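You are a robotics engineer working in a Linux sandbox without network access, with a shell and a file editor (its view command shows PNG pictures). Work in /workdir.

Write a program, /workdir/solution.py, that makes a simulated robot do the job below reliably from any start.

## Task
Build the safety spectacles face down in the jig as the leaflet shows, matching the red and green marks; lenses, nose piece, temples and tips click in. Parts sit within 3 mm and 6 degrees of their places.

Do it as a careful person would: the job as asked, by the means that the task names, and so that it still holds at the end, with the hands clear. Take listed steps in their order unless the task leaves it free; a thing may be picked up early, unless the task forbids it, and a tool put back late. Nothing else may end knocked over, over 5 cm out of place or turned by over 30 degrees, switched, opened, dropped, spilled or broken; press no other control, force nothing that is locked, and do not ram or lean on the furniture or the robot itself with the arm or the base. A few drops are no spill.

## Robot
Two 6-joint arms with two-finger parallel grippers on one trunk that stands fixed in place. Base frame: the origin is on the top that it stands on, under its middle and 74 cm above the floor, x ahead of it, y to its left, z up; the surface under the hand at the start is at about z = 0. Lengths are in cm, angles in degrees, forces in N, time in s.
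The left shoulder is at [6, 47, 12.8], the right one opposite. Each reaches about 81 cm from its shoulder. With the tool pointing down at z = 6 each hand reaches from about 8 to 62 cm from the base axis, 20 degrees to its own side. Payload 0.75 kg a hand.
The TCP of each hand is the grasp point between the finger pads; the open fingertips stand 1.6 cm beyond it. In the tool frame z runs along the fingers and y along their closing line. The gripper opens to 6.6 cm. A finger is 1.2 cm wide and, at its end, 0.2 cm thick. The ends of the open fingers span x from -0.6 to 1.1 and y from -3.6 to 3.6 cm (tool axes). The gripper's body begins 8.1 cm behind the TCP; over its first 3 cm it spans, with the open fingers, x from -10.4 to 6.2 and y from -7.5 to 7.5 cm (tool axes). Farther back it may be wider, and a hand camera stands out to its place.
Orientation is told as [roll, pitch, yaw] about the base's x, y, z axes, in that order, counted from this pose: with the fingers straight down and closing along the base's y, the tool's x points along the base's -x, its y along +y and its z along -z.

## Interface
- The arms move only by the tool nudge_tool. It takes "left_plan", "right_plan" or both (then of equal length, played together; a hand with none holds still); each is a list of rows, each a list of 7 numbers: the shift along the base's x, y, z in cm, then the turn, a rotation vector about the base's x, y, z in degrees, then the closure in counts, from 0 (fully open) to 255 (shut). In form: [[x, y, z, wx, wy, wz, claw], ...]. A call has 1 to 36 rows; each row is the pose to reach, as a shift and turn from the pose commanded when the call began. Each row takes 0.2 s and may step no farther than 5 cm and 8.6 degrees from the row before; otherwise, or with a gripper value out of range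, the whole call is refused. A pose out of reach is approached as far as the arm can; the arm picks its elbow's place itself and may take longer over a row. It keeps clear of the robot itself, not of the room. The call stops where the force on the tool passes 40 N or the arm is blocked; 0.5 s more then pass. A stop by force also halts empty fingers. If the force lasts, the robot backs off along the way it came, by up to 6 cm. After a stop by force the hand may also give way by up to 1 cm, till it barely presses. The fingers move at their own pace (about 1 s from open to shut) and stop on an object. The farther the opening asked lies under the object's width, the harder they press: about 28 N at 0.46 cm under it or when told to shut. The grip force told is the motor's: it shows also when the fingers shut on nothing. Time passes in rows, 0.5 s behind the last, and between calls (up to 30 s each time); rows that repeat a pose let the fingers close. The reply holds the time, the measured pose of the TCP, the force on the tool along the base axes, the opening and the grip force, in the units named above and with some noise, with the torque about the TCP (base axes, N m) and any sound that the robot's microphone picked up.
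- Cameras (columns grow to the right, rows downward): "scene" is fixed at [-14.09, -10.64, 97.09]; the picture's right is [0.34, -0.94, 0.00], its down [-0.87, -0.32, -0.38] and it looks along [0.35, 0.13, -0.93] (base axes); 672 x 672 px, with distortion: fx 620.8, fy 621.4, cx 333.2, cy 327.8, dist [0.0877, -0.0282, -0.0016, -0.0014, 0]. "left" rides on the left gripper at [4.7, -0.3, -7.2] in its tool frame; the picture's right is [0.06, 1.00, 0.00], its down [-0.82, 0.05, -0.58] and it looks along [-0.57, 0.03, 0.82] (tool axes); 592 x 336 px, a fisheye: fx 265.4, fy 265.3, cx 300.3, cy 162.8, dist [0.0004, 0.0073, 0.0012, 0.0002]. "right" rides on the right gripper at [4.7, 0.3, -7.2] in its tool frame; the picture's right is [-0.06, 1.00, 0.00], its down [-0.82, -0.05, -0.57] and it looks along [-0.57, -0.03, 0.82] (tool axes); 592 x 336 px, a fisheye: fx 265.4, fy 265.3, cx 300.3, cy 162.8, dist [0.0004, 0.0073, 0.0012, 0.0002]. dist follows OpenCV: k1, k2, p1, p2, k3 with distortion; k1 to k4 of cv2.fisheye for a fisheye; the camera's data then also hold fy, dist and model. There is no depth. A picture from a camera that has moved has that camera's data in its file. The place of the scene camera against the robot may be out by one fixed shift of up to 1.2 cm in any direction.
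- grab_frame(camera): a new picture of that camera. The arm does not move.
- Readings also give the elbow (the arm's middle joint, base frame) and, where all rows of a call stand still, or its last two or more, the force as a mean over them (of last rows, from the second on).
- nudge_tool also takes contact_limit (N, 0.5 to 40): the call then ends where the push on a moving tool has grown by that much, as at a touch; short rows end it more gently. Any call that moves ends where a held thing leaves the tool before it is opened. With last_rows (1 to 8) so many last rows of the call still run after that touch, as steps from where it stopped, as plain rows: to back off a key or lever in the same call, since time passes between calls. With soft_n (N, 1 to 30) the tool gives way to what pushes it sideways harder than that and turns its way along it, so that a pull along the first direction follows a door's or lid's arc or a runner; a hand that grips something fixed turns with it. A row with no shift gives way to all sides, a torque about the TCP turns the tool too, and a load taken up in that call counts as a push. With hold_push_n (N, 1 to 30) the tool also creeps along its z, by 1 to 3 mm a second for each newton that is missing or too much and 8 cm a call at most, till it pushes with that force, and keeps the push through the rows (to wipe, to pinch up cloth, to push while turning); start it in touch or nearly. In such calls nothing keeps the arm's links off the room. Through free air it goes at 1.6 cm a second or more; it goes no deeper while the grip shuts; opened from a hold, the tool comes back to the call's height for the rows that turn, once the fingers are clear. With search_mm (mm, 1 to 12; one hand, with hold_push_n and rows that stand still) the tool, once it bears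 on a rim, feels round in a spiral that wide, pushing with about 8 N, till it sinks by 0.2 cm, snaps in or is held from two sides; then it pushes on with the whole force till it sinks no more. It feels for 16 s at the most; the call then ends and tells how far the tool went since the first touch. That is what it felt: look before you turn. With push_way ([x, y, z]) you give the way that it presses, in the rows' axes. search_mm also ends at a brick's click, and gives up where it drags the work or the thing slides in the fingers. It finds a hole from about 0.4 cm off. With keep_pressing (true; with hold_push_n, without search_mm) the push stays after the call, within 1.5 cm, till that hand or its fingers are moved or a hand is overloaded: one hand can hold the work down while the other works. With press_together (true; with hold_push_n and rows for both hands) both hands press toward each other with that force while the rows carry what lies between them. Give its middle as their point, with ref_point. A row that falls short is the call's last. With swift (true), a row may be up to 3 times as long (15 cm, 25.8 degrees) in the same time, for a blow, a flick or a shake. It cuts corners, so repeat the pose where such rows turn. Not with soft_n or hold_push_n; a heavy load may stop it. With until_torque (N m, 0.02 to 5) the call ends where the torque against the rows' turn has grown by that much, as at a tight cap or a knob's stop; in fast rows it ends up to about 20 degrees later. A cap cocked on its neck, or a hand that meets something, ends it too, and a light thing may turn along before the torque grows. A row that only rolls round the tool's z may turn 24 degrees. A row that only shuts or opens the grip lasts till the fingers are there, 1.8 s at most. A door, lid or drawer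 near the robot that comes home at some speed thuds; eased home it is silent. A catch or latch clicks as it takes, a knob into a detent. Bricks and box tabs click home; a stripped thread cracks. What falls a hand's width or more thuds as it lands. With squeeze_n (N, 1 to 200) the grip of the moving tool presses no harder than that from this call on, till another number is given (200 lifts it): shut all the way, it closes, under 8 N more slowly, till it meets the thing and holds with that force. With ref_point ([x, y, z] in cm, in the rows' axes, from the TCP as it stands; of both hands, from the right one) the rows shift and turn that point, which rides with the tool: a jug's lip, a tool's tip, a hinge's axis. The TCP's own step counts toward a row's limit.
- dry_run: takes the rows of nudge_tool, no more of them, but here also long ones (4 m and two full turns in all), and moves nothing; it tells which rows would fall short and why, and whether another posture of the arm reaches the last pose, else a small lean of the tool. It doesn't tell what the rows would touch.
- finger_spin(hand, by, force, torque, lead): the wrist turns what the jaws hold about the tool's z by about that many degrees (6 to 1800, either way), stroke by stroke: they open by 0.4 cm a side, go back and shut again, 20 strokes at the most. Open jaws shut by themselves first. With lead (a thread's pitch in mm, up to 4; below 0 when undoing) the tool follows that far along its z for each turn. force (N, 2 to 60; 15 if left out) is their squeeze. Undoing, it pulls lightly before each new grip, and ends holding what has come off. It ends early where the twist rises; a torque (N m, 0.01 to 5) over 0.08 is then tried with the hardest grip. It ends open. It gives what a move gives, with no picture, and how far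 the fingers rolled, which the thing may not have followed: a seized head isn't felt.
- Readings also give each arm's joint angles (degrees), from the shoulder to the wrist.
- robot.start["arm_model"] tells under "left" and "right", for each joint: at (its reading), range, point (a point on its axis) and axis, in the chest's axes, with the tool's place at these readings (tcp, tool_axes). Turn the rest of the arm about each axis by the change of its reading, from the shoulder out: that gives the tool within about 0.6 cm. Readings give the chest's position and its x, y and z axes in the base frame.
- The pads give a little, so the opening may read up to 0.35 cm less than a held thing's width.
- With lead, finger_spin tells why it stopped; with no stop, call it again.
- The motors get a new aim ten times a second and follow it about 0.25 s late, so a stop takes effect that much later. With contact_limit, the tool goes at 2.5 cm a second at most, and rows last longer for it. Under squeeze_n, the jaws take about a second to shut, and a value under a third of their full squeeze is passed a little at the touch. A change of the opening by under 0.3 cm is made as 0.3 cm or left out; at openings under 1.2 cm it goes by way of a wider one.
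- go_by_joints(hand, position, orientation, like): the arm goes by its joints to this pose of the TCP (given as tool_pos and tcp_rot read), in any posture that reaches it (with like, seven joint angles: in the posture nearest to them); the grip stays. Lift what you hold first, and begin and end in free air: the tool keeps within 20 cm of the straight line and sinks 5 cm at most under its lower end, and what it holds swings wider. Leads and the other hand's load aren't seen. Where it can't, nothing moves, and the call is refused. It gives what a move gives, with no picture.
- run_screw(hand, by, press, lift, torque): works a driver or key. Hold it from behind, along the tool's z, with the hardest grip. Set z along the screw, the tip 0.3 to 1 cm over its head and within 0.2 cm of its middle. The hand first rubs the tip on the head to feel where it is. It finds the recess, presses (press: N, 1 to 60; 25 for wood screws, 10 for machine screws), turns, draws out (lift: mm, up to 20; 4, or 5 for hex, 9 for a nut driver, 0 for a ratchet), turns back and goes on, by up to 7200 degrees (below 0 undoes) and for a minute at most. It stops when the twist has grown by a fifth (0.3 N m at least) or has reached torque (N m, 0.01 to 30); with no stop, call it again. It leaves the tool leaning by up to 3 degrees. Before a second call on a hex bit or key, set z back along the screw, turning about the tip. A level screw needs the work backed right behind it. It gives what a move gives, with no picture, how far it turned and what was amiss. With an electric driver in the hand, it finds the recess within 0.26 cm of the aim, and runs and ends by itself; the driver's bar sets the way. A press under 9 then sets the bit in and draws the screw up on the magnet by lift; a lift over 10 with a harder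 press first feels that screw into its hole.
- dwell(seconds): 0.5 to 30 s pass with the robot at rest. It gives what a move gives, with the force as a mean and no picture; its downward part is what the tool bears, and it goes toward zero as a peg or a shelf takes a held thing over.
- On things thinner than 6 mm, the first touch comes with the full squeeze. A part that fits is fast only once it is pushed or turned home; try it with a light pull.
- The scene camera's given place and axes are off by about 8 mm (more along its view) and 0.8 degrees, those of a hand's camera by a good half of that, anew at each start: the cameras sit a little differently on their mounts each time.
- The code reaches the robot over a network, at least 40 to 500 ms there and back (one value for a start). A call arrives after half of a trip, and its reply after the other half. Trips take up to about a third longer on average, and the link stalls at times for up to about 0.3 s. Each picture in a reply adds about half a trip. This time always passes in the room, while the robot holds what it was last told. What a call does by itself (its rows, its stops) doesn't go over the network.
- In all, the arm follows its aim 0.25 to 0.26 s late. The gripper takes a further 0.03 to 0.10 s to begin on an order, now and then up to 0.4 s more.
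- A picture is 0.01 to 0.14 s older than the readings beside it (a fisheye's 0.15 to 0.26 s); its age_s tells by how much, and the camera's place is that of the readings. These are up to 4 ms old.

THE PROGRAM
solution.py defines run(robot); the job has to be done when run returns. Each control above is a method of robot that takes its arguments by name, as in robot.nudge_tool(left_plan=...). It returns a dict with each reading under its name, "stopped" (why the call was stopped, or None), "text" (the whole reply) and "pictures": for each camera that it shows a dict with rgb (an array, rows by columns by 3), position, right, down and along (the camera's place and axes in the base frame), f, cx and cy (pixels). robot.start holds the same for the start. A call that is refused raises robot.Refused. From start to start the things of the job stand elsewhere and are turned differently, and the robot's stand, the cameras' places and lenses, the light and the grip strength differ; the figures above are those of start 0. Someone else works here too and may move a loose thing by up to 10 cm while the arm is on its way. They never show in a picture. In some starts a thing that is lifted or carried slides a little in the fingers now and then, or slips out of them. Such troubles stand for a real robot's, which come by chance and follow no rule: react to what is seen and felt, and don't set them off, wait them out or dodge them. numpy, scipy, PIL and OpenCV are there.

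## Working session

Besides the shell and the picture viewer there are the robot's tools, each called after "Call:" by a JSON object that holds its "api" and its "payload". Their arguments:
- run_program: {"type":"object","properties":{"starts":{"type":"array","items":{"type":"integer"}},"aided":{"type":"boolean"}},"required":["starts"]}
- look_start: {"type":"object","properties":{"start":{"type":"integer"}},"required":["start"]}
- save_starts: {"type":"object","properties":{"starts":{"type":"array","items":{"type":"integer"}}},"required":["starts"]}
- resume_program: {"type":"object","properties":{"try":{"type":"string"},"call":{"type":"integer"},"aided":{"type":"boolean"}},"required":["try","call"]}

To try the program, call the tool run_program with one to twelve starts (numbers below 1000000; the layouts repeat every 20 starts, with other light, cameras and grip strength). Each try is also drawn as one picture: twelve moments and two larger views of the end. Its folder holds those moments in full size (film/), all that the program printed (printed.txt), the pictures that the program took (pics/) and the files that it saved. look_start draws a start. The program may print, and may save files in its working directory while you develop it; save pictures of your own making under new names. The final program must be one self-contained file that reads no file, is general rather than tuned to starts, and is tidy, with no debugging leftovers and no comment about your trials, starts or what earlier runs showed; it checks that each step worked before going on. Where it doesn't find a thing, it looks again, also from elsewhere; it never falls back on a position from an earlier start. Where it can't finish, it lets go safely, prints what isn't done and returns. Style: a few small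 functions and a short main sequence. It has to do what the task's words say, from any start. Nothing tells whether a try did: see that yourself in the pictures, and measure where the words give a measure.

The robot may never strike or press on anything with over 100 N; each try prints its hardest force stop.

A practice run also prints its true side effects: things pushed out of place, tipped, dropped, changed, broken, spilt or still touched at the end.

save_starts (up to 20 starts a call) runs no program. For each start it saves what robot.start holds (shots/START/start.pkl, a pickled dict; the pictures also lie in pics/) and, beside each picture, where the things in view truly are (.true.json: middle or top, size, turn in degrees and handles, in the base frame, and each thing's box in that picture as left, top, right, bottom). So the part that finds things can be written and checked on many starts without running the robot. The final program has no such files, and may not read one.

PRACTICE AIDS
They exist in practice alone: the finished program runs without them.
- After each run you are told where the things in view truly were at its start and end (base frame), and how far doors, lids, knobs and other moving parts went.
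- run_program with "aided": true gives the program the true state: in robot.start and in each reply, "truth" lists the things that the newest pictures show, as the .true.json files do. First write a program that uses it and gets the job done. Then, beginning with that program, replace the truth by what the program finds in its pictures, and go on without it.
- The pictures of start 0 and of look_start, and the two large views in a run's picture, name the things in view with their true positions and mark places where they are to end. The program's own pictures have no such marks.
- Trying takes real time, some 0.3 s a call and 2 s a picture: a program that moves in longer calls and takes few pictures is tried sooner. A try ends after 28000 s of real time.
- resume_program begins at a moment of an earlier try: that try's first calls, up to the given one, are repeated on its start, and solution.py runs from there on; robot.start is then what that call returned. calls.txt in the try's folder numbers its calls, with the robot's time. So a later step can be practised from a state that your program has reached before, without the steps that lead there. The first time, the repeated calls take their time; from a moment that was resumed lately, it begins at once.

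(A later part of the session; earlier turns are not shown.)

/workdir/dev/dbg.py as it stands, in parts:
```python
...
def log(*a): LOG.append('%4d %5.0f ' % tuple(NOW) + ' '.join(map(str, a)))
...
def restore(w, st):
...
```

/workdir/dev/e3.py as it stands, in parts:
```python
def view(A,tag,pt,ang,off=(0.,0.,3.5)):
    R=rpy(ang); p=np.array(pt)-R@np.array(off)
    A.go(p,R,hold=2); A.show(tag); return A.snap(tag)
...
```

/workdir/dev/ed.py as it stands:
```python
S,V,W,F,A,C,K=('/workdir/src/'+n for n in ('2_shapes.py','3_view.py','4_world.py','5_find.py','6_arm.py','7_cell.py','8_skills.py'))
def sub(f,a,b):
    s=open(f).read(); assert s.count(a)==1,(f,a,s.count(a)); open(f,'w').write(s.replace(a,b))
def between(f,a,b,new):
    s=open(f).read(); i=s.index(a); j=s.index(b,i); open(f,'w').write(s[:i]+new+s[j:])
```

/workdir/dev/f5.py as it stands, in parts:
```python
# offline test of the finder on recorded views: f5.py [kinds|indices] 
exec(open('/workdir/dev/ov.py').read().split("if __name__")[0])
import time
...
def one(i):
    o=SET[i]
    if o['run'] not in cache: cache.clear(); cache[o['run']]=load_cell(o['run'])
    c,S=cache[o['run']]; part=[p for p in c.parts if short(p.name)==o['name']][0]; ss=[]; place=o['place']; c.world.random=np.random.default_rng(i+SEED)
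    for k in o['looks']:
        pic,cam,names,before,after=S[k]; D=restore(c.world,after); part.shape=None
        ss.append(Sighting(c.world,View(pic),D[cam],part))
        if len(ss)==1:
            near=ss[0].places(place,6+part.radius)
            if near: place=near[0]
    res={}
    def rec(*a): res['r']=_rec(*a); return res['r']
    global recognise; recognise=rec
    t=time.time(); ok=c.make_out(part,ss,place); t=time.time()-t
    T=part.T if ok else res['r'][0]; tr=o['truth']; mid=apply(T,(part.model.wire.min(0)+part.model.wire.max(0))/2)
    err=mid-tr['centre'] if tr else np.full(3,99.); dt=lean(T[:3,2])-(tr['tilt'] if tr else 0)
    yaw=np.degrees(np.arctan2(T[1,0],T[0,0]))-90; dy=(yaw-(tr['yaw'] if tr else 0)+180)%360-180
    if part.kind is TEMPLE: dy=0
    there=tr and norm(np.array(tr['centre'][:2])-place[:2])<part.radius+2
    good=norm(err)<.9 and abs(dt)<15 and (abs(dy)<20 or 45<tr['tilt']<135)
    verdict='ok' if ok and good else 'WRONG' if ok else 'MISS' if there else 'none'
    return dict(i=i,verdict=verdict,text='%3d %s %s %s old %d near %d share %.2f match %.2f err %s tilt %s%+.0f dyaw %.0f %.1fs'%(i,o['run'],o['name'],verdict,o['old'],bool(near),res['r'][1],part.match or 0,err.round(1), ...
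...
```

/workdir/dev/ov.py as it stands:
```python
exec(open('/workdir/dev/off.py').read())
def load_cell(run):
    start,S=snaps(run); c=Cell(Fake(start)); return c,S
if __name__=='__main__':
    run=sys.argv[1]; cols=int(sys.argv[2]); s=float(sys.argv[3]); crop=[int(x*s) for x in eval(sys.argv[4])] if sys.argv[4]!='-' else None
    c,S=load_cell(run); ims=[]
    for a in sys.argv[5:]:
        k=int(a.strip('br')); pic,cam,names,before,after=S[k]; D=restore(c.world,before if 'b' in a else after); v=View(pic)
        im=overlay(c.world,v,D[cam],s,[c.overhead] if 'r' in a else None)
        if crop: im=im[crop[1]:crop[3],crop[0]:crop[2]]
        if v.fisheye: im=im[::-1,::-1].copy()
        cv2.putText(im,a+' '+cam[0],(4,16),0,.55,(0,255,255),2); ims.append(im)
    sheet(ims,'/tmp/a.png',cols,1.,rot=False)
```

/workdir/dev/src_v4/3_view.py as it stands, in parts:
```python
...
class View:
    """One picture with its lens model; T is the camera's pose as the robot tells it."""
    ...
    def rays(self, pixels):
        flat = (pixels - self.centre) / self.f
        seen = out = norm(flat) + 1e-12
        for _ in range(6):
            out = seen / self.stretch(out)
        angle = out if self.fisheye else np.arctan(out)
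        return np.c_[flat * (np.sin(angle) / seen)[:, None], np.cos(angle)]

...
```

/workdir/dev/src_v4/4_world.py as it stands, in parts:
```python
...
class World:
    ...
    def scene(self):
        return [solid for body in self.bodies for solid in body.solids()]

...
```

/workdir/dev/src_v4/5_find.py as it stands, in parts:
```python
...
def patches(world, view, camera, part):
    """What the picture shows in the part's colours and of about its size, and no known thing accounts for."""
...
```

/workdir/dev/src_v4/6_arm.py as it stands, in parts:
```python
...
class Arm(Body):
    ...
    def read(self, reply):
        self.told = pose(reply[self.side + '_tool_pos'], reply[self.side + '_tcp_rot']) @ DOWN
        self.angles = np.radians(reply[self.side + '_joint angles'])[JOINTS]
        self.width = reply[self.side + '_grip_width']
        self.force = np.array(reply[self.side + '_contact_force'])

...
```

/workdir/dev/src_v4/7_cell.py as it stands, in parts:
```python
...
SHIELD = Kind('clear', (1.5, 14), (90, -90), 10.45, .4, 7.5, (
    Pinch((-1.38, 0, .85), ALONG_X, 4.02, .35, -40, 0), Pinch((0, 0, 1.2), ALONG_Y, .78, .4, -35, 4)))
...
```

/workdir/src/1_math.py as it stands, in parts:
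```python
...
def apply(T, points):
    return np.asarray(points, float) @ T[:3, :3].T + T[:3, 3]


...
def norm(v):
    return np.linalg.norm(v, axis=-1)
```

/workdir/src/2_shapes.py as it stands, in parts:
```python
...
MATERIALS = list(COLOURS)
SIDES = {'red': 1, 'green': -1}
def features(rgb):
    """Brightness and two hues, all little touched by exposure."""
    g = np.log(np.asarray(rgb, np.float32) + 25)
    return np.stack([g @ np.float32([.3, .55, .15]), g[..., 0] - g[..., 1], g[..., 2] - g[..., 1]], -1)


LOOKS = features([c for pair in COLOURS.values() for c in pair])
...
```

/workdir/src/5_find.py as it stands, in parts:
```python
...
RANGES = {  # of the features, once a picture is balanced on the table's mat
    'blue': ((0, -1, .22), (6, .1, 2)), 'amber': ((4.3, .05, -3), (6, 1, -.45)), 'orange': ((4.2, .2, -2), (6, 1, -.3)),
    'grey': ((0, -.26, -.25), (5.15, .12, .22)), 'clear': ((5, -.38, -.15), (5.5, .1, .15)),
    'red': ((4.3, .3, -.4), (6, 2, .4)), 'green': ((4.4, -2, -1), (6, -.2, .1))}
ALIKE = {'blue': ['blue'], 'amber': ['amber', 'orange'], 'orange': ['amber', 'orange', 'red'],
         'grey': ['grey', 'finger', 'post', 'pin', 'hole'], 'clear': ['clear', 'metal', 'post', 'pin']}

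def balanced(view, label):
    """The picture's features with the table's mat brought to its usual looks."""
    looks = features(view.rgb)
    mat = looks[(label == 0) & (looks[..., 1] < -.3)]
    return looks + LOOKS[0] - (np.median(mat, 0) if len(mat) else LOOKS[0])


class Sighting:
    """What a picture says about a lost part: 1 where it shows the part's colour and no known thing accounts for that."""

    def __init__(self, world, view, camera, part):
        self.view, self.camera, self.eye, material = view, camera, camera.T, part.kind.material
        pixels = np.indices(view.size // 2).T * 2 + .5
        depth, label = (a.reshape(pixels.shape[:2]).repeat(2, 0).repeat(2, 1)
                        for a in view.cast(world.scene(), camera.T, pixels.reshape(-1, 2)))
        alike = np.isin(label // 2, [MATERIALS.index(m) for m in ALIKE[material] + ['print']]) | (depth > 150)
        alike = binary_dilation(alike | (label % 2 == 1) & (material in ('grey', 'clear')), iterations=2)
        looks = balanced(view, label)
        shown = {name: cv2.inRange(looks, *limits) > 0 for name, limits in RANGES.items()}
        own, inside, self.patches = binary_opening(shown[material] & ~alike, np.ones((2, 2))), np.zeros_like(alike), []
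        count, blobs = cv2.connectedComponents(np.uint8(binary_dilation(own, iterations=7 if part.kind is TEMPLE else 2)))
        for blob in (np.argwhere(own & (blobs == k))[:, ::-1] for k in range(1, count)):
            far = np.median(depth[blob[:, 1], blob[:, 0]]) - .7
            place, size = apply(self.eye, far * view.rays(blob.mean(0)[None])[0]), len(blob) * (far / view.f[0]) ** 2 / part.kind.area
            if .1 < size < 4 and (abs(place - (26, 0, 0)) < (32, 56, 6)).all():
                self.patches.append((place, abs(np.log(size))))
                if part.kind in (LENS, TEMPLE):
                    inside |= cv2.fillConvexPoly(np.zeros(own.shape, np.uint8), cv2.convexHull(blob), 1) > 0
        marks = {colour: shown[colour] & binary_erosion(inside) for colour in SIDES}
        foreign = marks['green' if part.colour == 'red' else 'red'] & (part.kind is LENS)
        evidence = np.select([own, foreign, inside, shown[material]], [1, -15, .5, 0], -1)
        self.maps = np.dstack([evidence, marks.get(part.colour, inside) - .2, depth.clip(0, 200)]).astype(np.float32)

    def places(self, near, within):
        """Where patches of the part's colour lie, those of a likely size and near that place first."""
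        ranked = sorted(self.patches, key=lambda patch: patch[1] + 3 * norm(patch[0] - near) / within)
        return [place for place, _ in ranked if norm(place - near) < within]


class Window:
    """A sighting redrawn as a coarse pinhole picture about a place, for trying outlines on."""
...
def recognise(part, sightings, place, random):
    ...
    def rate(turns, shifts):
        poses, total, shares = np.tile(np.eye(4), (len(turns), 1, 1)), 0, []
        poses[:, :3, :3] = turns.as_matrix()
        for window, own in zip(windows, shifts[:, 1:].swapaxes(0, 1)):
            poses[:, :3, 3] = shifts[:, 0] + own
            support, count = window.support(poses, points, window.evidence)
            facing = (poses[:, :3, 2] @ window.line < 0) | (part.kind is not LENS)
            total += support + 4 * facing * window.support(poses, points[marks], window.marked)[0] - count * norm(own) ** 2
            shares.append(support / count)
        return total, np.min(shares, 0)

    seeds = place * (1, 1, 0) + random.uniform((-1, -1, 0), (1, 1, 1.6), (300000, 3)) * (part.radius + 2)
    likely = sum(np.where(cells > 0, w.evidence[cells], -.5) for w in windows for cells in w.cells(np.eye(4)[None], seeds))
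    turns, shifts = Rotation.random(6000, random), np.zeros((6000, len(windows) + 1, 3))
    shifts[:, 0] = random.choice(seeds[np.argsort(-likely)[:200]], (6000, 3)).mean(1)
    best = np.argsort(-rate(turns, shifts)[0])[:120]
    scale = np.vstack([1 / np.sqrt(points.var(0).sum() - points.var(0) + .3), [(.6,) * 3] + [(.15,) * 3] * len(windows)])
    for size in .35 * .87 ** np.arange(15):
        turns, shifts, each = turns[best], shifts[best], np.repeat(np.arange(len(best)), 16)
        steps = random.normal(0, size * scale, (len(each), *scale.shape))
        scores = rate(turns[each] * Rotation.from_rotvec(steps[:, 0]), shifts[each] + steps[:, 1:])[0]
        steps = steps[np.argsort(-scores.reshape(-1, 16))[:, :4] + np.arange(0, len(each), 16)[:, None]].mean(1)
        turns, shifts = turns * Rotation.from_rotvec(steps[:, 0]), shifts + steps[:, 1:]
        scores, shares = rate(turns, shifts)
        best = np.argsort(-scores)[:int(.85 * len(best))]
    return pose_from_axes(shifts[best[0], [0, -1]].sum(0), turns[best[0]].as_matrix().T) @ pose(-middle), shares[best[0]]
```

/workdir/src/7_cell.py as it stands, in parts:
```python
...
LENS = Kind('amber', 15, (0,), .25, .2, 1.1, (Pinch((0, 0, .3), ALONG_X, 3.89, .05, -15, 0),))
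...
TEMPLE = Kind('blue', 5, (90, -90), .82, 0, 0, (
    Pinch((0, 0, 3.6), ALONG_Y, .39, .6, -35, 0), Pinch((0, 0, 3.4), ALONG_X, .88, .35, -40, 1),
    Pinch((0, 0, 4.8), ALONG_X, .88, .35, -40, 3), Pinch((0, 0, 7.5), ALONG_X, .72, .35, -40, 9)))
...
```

```bash
cd /workdir; export OMP_NUM_THREADS=1 OPENBLAS_NUM_THREADS=1; sed -i 's/norm(err)<.9/norm(err)<1.3/' dev/f5.py; python dev/f5.py 4 31 88 26 50 54 61 98 109 217 230 232 >/dev/null
```

```text
(no output)
```

View /tmp/a.png

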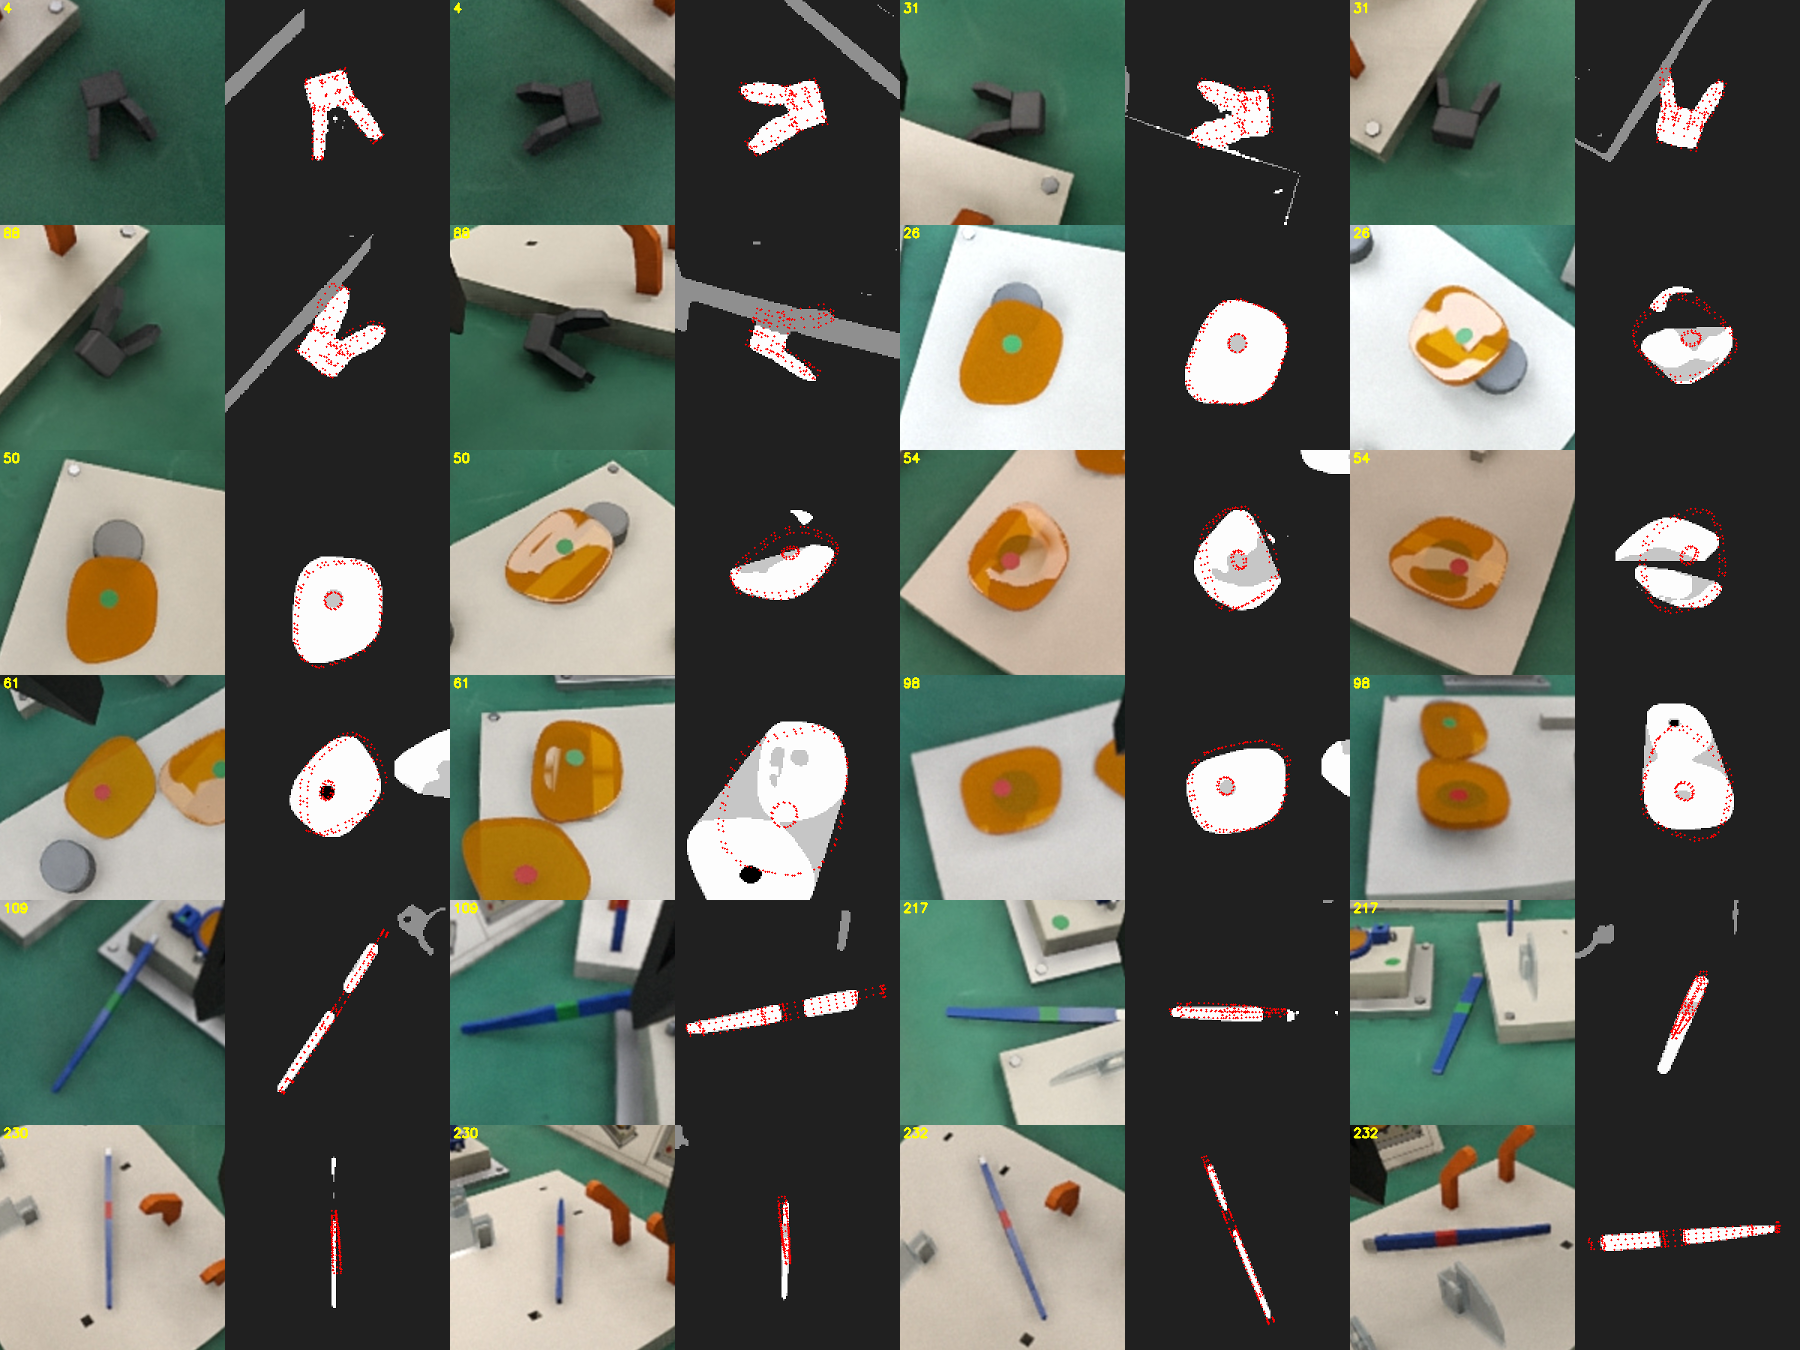

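```bash
cd /workdir; export OMP_NUM_THREADS=1 OPENBLAS_NUM_THREADS=1; cat > dev/cl.py <<'E'
exec(open('/workdir/dev/ov.py').read().split("if __name__")[0])
import collections
R=collections.defaultdict(list)
for run in sorted(glob.glob('/workdir/runs/031_*')):
    c,S=load_cell(run.split('/')[-1]); n=0; own=collections.defaultdict(list)
    for pic,cam,names,before,after in S[::3]:
        D=restore(c.world,after); sh=[p for p in c.parts if p.kind is SHIELD and p.shape and (p.match or 0)>.4 and p.base is c.bench and norm(p.T[:3,3]-D[cam].T[:3,3])<28]
        if not sh or cam[0]=='s' or n>5: continue
        n+=1; v=View(pic); px=np.indices(v.size//2).T*2+.5
        cast=lambda:v.cast(c.world.scene(),D[cam].T,px.reshape(-1,2))[1].reshape(px.shape[:2]).repeat(2,0).repeat(2,1)
        a=cast()
        for p in sh: p.shape=None
        b=cast(); L=balanced(v,a); inside=binary_erosion(a!=b,iterations=2); ring=binary_dilation(a!=b,iterations=30)&~binary_dilation(a!=b,iterations=3)
        for k in (0,2):
            m=np.median(L[a==k],0); core=binary_erosion(b==k,iterations=3)
            own['in',k]+=list(L[inside&core]-m); own['out',k]+=list(L[ring&core&(a==k)]-m); own['abs',k].append(m)
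    print(run[-2:],*['%s%d %s'%(w,k,np.percentile(own[w,k],(10,50,90),axis=0).T.round(2).tolist() if len(own[w,k])>30 else '-') for w,k in (('in',2),('out',2),('in',0))],np.mean(own['abs',2],0))
    for k in own: R[k]+=own[k]
for k in R: print(k,np.percentile(R[k],(2,10,50,90,98),axis=0).T.round(2).tolist())
E
timeout 500 python dev/cl.py 2>&1 | sed 's/, / /g'
```

```text
21 in2 [[-0.27 -0.2 -0.08] [-0.05 -0.03 -0.01] [0.0 0.01 0.03]] out2 [[-0.02 0.02 0.18] [-0.0 0.0 0.01] [-0.0 0.0 0.01]] in0 - [ 5.52 -0.03 -0.03]
22 in2 [[-2.3 -0.14 -0.05] [-0.04 -0.0 0.02] [-0.05 0.0 0.06]] out2 [[-2.31 0.0 0.1] [-0.04 -0.0 0.0] [-0.0 0.01 0.06]] in0 [[0.19 0.2 0.29] [0.35 0.35 0.37] [0.16 0.17 0.18]] [ 5.54 -0.1   0.02]
23 in2 [[-1.73 -0.25 -0.1] [-0.05 -0.03 -0.02] [-0.0 0.02 0.06]] out2 [[-0.06 0.04 0.15] [-0.03 0.0 0.0] [-0.0 0.0 0.03]] in0 - [ 5.58 -0.05 -0.02]
24 in2 [[-0.28 -0.19 -0.18] [-0.08 -0.07 -0.06] [0.04 0.05 0.07]] out2 [[-0.01 0.04 0.15] [-0.01 -0.01 0.0] [-0.0 0.01 0.02]] in0 - [ 5.51 -0.04 -0.03]
25 in2 [[-0.22 -0.12 -0.03] [-0.08 -0.05 -0.02] [0.04 0.05 0.08]] out2 [[0.09 0.14 0.19] [-0.01 -0.0 0.0] [0.0 0.01 0.02]] in0 [[0.09 0.17 0.34] [0.27 0.29 0.32] [0.12 0.13 0.14]] [ 5.49 -0.06 -0.05]
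26 in2 [[-1.91 -0.26 -0.06] [-0.07 -0.04 -0.02] [0.03 0.06 0.07]] out2 [[-0.01 0.02 0.14] [-0.01 -0.0 0.0] [-0.0 0.0 0.02]] in0 - [ 5.6  -0.07 -0.02]
27 in2 [[-0.39 -0.18 -0.06] [-0.08 -0.04 -0.03] [0.01 0.03 0.05]] out2 [[-0.04 0.03 0.21] [-0.01 -0.0 0.01] [-0.0 0.0 0.01]] in0 - [ 5.53 -0.05 -0.03]
28 in2 [[-2.17 -0.3 -0.1] [-0.07 -0.04 -0.03] [0.02 0.05 0.08]] out2 [[-1.91 0.05 0.19] [-0.01 -0.0 0.01] [-0.0 0.0 0.06]] in0 - [ 5.57 -0.06 -0.03]
32 in2 [[-0.65 -0.22 -0.16] [-0.08 -0.04 -0.02] [0.02 0.04 0.06]] out2 [[-0.04 0.03 0.1] [-0.01 0.0 0.01] [-0.01 0.0 0.01]] in0 [[0.14 0.19 0.26] [0.13 0.22 0.24] [0.1 0.12 0.13]] [ 5.57 -0.09 -0.04]
35 in2 [[-0.41 -0.17 -0.02] [-0.07 -0.04 -0.02] [0.02 0.04 0.06]] out2 [[-0.32 0.04 0.17] [-0.01 -0.0 0.01] [-0.0 0.01 0.03]] in0 - [ 5.46 -0.07 -0.01]
39 in2 [[-2.16 -0.16 -0.03] [-0.06 -0.03 -0.03] [0.02 0.03 0.07]] out2 [[-2.05 0.06 0.21] [-0.03 0.0 0.01] [-0.0 0.0 0.07]] in0 - [ 5.54 -0.03 -0.04]
40 in2 [[-0.29 -0.13 -0.06] [-0.09 -0.06 -0.04] [0.03 0.06 0.07]] out2 [[-0.03 0.08 0.25] [-0.01 -0.0 0.01] [-0.0 0.01 0.02]] in0 - [ 5.53 -0.06 -0.03]
('in' 0) [[0.11 0.14 0.19 0.28 0.37] [0.12 0.13 0.22 0.35 0.37] [0.09 0.1 0.12 0.17 0.18]]
('out' 0) [[-1.31 -0.04 0.06 0.13 0.22] [-0.19 -0.14 -0.02 0.07 0.43] [-0.05 -0.03 -0.01 0.01 0.12]]
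('abs' 0) [[4.95 4.95 4.97 4.98 4.98] [-0.56 -0.56 -0.55 -0.52 -0.49] [-0.13 -0.13 -0.13 -0.13 -0.12]]
('in' 2) [[-2.27 -2.06 -0.21 -0.06 -0.0] [-0.09 -0.07 -0.04 -0.02 0.01] [-0.04 0.01 0.03 0.07 0.08]]
('out' 2) [[-2.19 -0.04 0.04 0.18 0.24] [-0.04 -0.01 -0.0 0.01 0.01] [-0.01 -0.0 0.0 0.03 0.08]]
('abs' 2) [[5.37 5.44 5.55 5.61 5.7] [-0.14 -0.1 -0.07 -0.01 -0.0] [-0.05 -0.05 -0.03 -0.01 0.04]]
```

```bash
cd /workdir; python - <<'E'
exec(open('/workdir/dev/ed.py').read())
between(F,"def balanced(view, label):","    def places(self",'''def balanced(view, label):
    """The picture's features, with the mat brought to its usual looks, and where it shows just what the labels say."""
    looks, plain = features(view.rgb), np.zeros(label.shape, bool)
    for region in (label == k for k in np.unique(label)):
        off = looks[region] - np.median(looks[region], 0)
        tint = norm(off[:, 1:])
        plain[region] = (tint < np.clip(3 * np.median(tint), .03, .15)) & (abs(off[:, 0]) < .45)
    mat = looks[(label == 0) & (looks[..., 1] < -.3)]
    return looks + LOOKS[0] - (np.median(mat, 0) if len(mat) else LOOKS[0]), plain


class Sighting:
    """What a picture says about a lost part: for it where its colour shows unaccounted for, against it where all is plain."""

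    def __init__(self, world, view, camera, part):
        self.view, self.camera, self.eye, material = view, camera, camera.T, part.kind.material
        pixels = np.indices(view.size // 2).T * 2 + .5
        depth, label = (a.reshape(pixels.shape[:2]).repeat(2, 0).repeat(2, 1)
                        for a in view.cast(world.scene(), camera.T, pixels.reshape(-1, 2)))
        alike = np.isin(label // 2, [MATERIALS.index(m) for m in ALIKE[material] + ['print']]) | (depth > 150)
        alike = binary_dilation(alike | (label % 2 == 1) & (material in ('grey', 'clear')), iterations=2)
        looks, plain = balanced(view, label)
        shown = {name: cv2.inRange(looks, *limits) > 0 for name, limits in RANGES.items()}
        own = binary_opening(shown[material] & ~alike & ~plain, np.ones((2, 2)))
        around = binary_dilation(own, iterations=9 if part.kind in (LENS, TEMPLE) else 2)
        marks = {colour: shown[colour] & binary_erosion(around, iterations=7) & ~own for colour in SIDES}
        marked = marks.get(part.colour, own)
        foreign = marks['green' if part.colour == 'red' else 'red'] & ~plain & (part.kind is LENS)
        evidence = np.select([own, foreign, alike & shown[material], plain], [1, -10, 0, -1], np.where(around, 0, -.5))
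        self.maps = np.dstack([evidence, marked - .2, depth.clip(0, 200)]).astype(np.float32)
        self.patches = []
        count, blobs = cv2.connectedComponents(np.uint8(binary_dilation(own, iterations=2)))
        for blob in (own & (blobs == k) for k in range(1, count)):
            far = np.median(depth[blob]) - .7
            place = apply(self.eye, far * view.rays(np.argwhere(blob).mean(0)[None, ::-1])[0])
            size = blob.sum() * (far / view.f[0]) ** 2 / part.kind.area
            if .1 < size < 4 and (abs(place - (26, 0, 0)) < (32, 56, 6)).all():
                self.patches.append((place, abs(np.log(size))))

''')
sub(F,"'clear': ((5, -.38, -.15), (5.5, .1, .15))","'clear': ((4.9, -.42, -.12), (5.75, .05, .18))")
sub(F,"""            shares.append(support / count)
        return total, np.min(shares, 0)""","""            area += count
        return total + area * (.03 * poses[:, 2, 2] - .03 * (shifts[:, 0, 2] - place[2])), total / area""")
sub(F,"poses, total, shares = np.tile(np.eye(4), (len(turns), 1, 1)), 0, []","poses, total, area = np.tile(np.eye(4), (len(turns), 1, 1)), 0, 0")
sub(F,"(6000, 3)).mean(1)","(6000, 2)).mean(1)")
sub(F,"(1, 1, 1.6), (300000, 3)) * (part.radius + 2)","(1, 1, 1.4), (400000, 3)) * (part.radius + 3)")
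E
export OMP_NUM_THREADS=1 OPENBLAS_NUM_THREADS=1; python dev/f5.py 4 31 88 26 50 54 61 98 109 217 230 232
```

```text
  4 029_start11 nospie ok old 1 near 1 share 0.91 match 0.92 err [-0.6 -0.2  0.2] tilt 14+0 dyaw -1 0.7s
 31 030_start10 nospie MISS old 1 near 1 share 0.86 match 0.00 err [-0.8 -0.4  0. ] tilt 14+7 dyaw -1 0.6s
 88 031_start23 nospie ok old 1 near 1 share 0.74 match 0.74 err [-0.  -0.3  0.1] tilt 38+4 dyaw -5 0.7s
 26 030_start1 grelen ok old 0 near 1 share 0.58 match 0.57 err [ 0.1  0.3 -0.2] tilt 22-3 dyaw 2 0.6s
 50 030_start4 grelen MISS old 0 near 1 share 0.66 match 0.00 err [ 0.4 -0.3 -0.4] tilt 17-5 dyaw -4 0.6s
 54 030_start7 redlen MISS old 0 near 1 share 0.54 match 0.00 err [0.2 0.9 2. ] tilt 0+81 dyaw 95 0.7s
 61 031_start21 grelen MISS old 0 near 1 share 0.52 match 0.00 err [ 2.6  4.5 -0.6] tilt 23-18 dyaw 27 0.7s
 98 031_start24 redlen MISS old 0 near 1 share 0.51 match 0.35 err [ 0.2 -0.2  0.4] tilt 0+30 dyaw -2 0.6s
109 031_start24 gretem ok old 0 near 1 share 0.64 match 0.87 err [ 0.1 -0.1 -0. ] tilt 107+1 dyaw 0 0.7s
217 031_start39 gretem WRONG old 1 near 1 share 0.46 match 0.99 err [-2.2 -0.3  1.2] tilt 90-4 dyaw 0 0.6s
230 031_start40 redtem ok old 1 near 1 share 0.32 match 0.97 err [-0.4 -0.   0.1] tilt 90-2 dyaw 0 0.6s
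232 031_start40 redtem ok old 0 near 1 share 0.64 match 0.97 err [-0.3  0.1 -0.1] tilt 90-0 dyaw 0 0.9s
```

View /tmp/a.png

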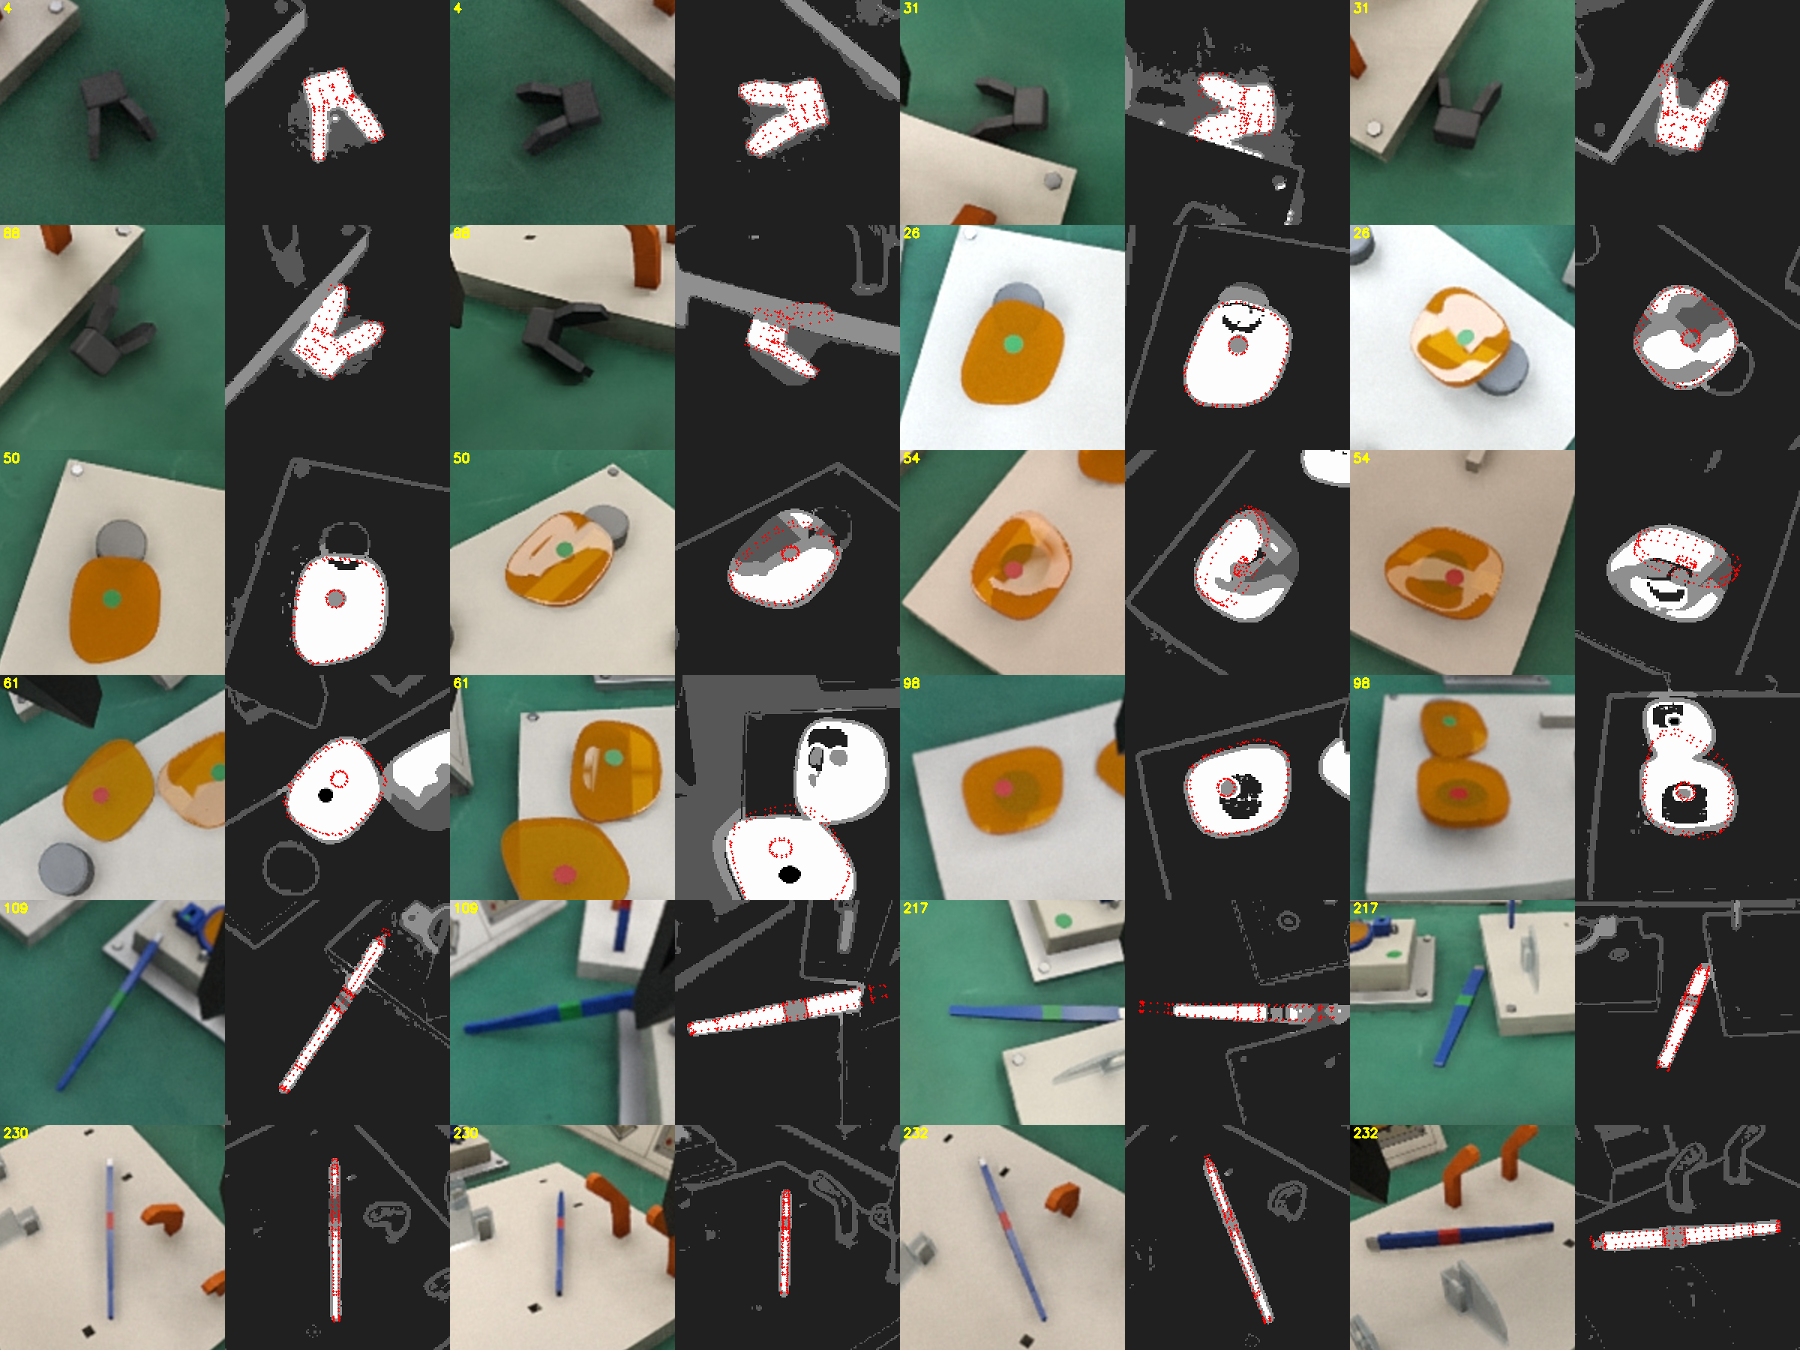

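```bash
cd /workdir; python - <<'E'
exec(open('/workdir/dev/ed.py').read())
sub(F,"for region in (label == k for k in np.unique(label)):","for region in (label == k for k in np.nonzero(np.bincount(label.ravel()) > 1500)[0]):")
between(F,"        own = binary_opening(shown","    def places(self",'''        own = binary_opening(shown[material] & ~alike & ~plain, np.ones((2, 2)))
        marked, foreign = (shown[part.colour], shown[OTHER[part.colour]]) if part.kind in (LENS, TEMPLE) else (False, False)
        inside, self.patches = np.zeros_like(own), []
        count, blobs = cv2.connectedComponents(np.uint8(binary_dilation(own, iterations=9 if part.kind in (LENS, TEMPLE) else 2)))
        for blob in (own & (blobs == k) for k in range(1, count)):
            pixels, far = np.argwhere(blob)[:, ::-1], np.median(depth[blob]) - .7
            hull = binary_erosion(cv2.fillConvexPoly(np.uint8(blob), cv2.convexHull(pixels), 1))
            inside |= hull & (part.kind in (LENS, TEMPLE))
            place, size = apply(self.eye, far * view.rays(pixels.mean(0)[None])[0]), len(pixels) * (far / view.f[0]) ** 2 / part.kind.area
            mistaken = (hull & foreign & ~plain).sum() > 4 * (hull & marked).sum() + len(pixels) / 100
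            if .1 < size < 4 and (abs(place - (26, 0, 0)) < (32, 56, 6)).all() and not mistaken:
                self.patches.append((place, abs(np.log(size))))
        evidence = np.select([own, alike & shown[material], plain, inside & foreign, inside], [1, 0, -1, -10, .7], -.4)
        self.maps = np.dstack([evidence, (inside & marked) - .2, depth.clip(0, 200)]).astype(np.float32)

''')
sub(F,"\n\n\ndef balanced","\nOTHER = {'red': 'green', 'green': 'red'}\n\n\ndef balanced")
sub(F,"    shifts[:, 0] = random.choice(seeds[np.argsort(-likely)[:200]], (6000, 2)).mean(1)\n","""    shifts[:, 0] = random.choice(seeds[np.argsort(-likely)[:300]], (6000, 2)).mean(1)
    shifts[:, 0] -= turns.apply(random.choice(points, 6000)) * random.uniform(0, .6, (6000, 1))
""")
sub(F,"""    scale = np.vstack([1 / np.sqrt(points.var(0).sum() - points.var(0) + .3), [(.6,) * 3] + [(.15,) * 3] * len(windows)])""",
"""    scale = np.array([(points.var(0).sum() - points.var(0) + .3) ** -.5, .4 + .3 * points.std(0), *[(.15,) * 3] * len(windows)])""")
sub(F,"""        scores = rate(turns[each]""","""        steps[:, 1] = turns[each].apply(steps[:, 1])
        scores = rate(turns[each]""")
E
export OMP_NUM_THREADS=1 OPENBLAS_NUM_THREADS=1; time timeout 560 python dev/f5.py all
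```

```text
 50 030_start4 grelen MISS old 0 near 1 share 0.83 match 0.00 err [ 0.5 -0.4 -0.4] tilt 17-4 dyaw 2 0.6s
 62 031_start21 grelen WRONG old 0 near 1 share 0.62 match 0.61 err [ 2.6  4.8 -0.5] tilt 23-14 dyaw 37 0.7s
 79 031_start22 redtip WRONG old 1 near 1 share 0.88 match 0.84 err [0.1 0.1 0. ] tilt 50+32 dyaw 168 0.7s
116 031_start24 redtip MISS old 1 near 1 share 0.45 match 0.64 err [-0.2 -0.3  0.1] tilt 92+9 dyaw -176 0.7s
117 031_start24 redtip MISS old 1 near 1 share 0.51 match 0.70 err [-0.2 -0.2  0.3] tilt 92+10 dyaw -175 0.7s
118 031_start24 redtip MISS old 0 near 1 share 0.44 match 0.74 err [-0.2 -0.3 -0. ] tilt 92+8 dyaw -179 0.7s
119 031_start24 redtip MISS old 1 near 1 share 0.48 match 0.42 err [-0.1 -0.1 -0.1] tilt 92-3 dyaw -176 0.7s
120 031_start24 redtip MISS old 1 near 1 share 0.47 match 0.60 err [-0.1 -0.2 -0. ] tilt 92+4 dyaw -177 0.7s
124 031_start25 greshi MISS old 0 near 1 share -0.00 match 0.88 err [-0.9 -1.3  1.1] tilt 0+52 dyaw -153 0.6s
125 031_start25 greshi WRONG old 1 near 1 share 0.66 match 0.58 err [-0.1  0.2 -0.1] tilt 144-8 dyaw 179 0.7s
133 031_start25 greshi MISS old 0 near 1 share -0.18 match 0.96 err [-4.   0.  -3.9] tilt 0+43 dyaw 90 0.6s
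142 031_start25 greshi MISS old 0 near 1 share -0.00 match 0.44 err [ 0.7  5.7 -0.4] tilt 0+39 dyaw -7 0.6s
157 031_start25 gretip MISS old 1 near 1 share 0.49 match 0.72 err [-0.2  0.1  0.1] tilt 107-40 dyaw -140 0.7s
158 031_start25 gretip WRONG old 1 near 1 share 0.62 match 0.69 err [ -2.7  -1.  -11.8] tilt 1+88 dyaw 54 0.6s
196 031_start28 gretip WRONG old 1 near 1 share 0.82 match 0.81 err [-0.5 -0.   0.1] tilt 128-28 dyaw 10 0.6s
203 031_start32 redtem MISS old 0 near 1 share 0.19 match 0.89 err [-0.1  0.3 -0.6] tilt 22-1 dyaw 0 0.6s
224 031_start39 redtip WRONG old 1 near 1 share 0.89 match 0.63 err [-0.3 -0.1  0.3] tilt 92-17 dyaw 175 0.6s
230 031_start40 redtem MISS old 1 near 1 share 0.24 match 0.94 err [-0.1  0.4  0.1] tilt 90-3 dyaw 0 0.7s
231 031_start40 redtem MISS old 1 near 1 share 0.15 match 0.01 err [-0.2  0.2  0.4] tilt 90+8 dyaw 0 0.6s
233 031_start40 redtem MISS old 1 near 1 share 0.10 match 0.00 err [-0.4 -0.2  0.3] tilt 90+2 dyaw 0 0.6s
234 031_start40 redtem MISS old 0 near 1 share 0.05 match 0.06 err [-0.3 -0.  -0.1] tilt 90+3 dyaw 0 0.7s
235 031_start40 redtem MISS old 1 near 1 share 0.15 match 0.47 err [-0.2  0.   0.6] tilt 90+1 dyaw 0 0.6s
[(('len', 'MISS'), 1), (('len', 'WRONG'), 1), (('len', 'ok'), 59), (('pie', 'none'), 1), (('pie', 'ok'), 39), (('shi', 'MISS'), 3), (('shi', 'WRONG'), 1), (('shi', 'none'), 46), (('shi', 'ok'), 11), (('tem', 'MISS'), 6), (('tem', 'ok'), 34), (('tip', 'MISS'), 6), (('tip', 'WRONG'), 4), (('tip', 'none'), 1), (('tip', 'ok'), 23)]
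real	3m6.147s
user	5m34.790s
sys	0m23.616s
```

```bash
cd /workdir; export OMP_NUM_THREADS=1 OPENBLAS_NUM_THREADS=1; python dev/f5.py 50 62 79 116 124 125 157 158 196 203 224 234 >/dev/null; grep -E "none" /tmp/f5.txt | awk '{print $10}' | sort -n | tail -8 | tr '\n' ' ';  grep -E " ok " /tmp/f5.txt | awk '{print $10, $3}' | sort -n | head -12 | tr '\n' ' '
```

```text
0.29 0.31 0.43 0.53 0.55 0.56 0.71 0.75 0.41 redshi 0.45 redshi 0.46 redtem 0.58 gretem 0.60 redshi 0.62 nospie 0.63 redshi 0.67 nospie 0.69 nospie 0.70 gretem 0.71 redlen 0.72 nospie 
```

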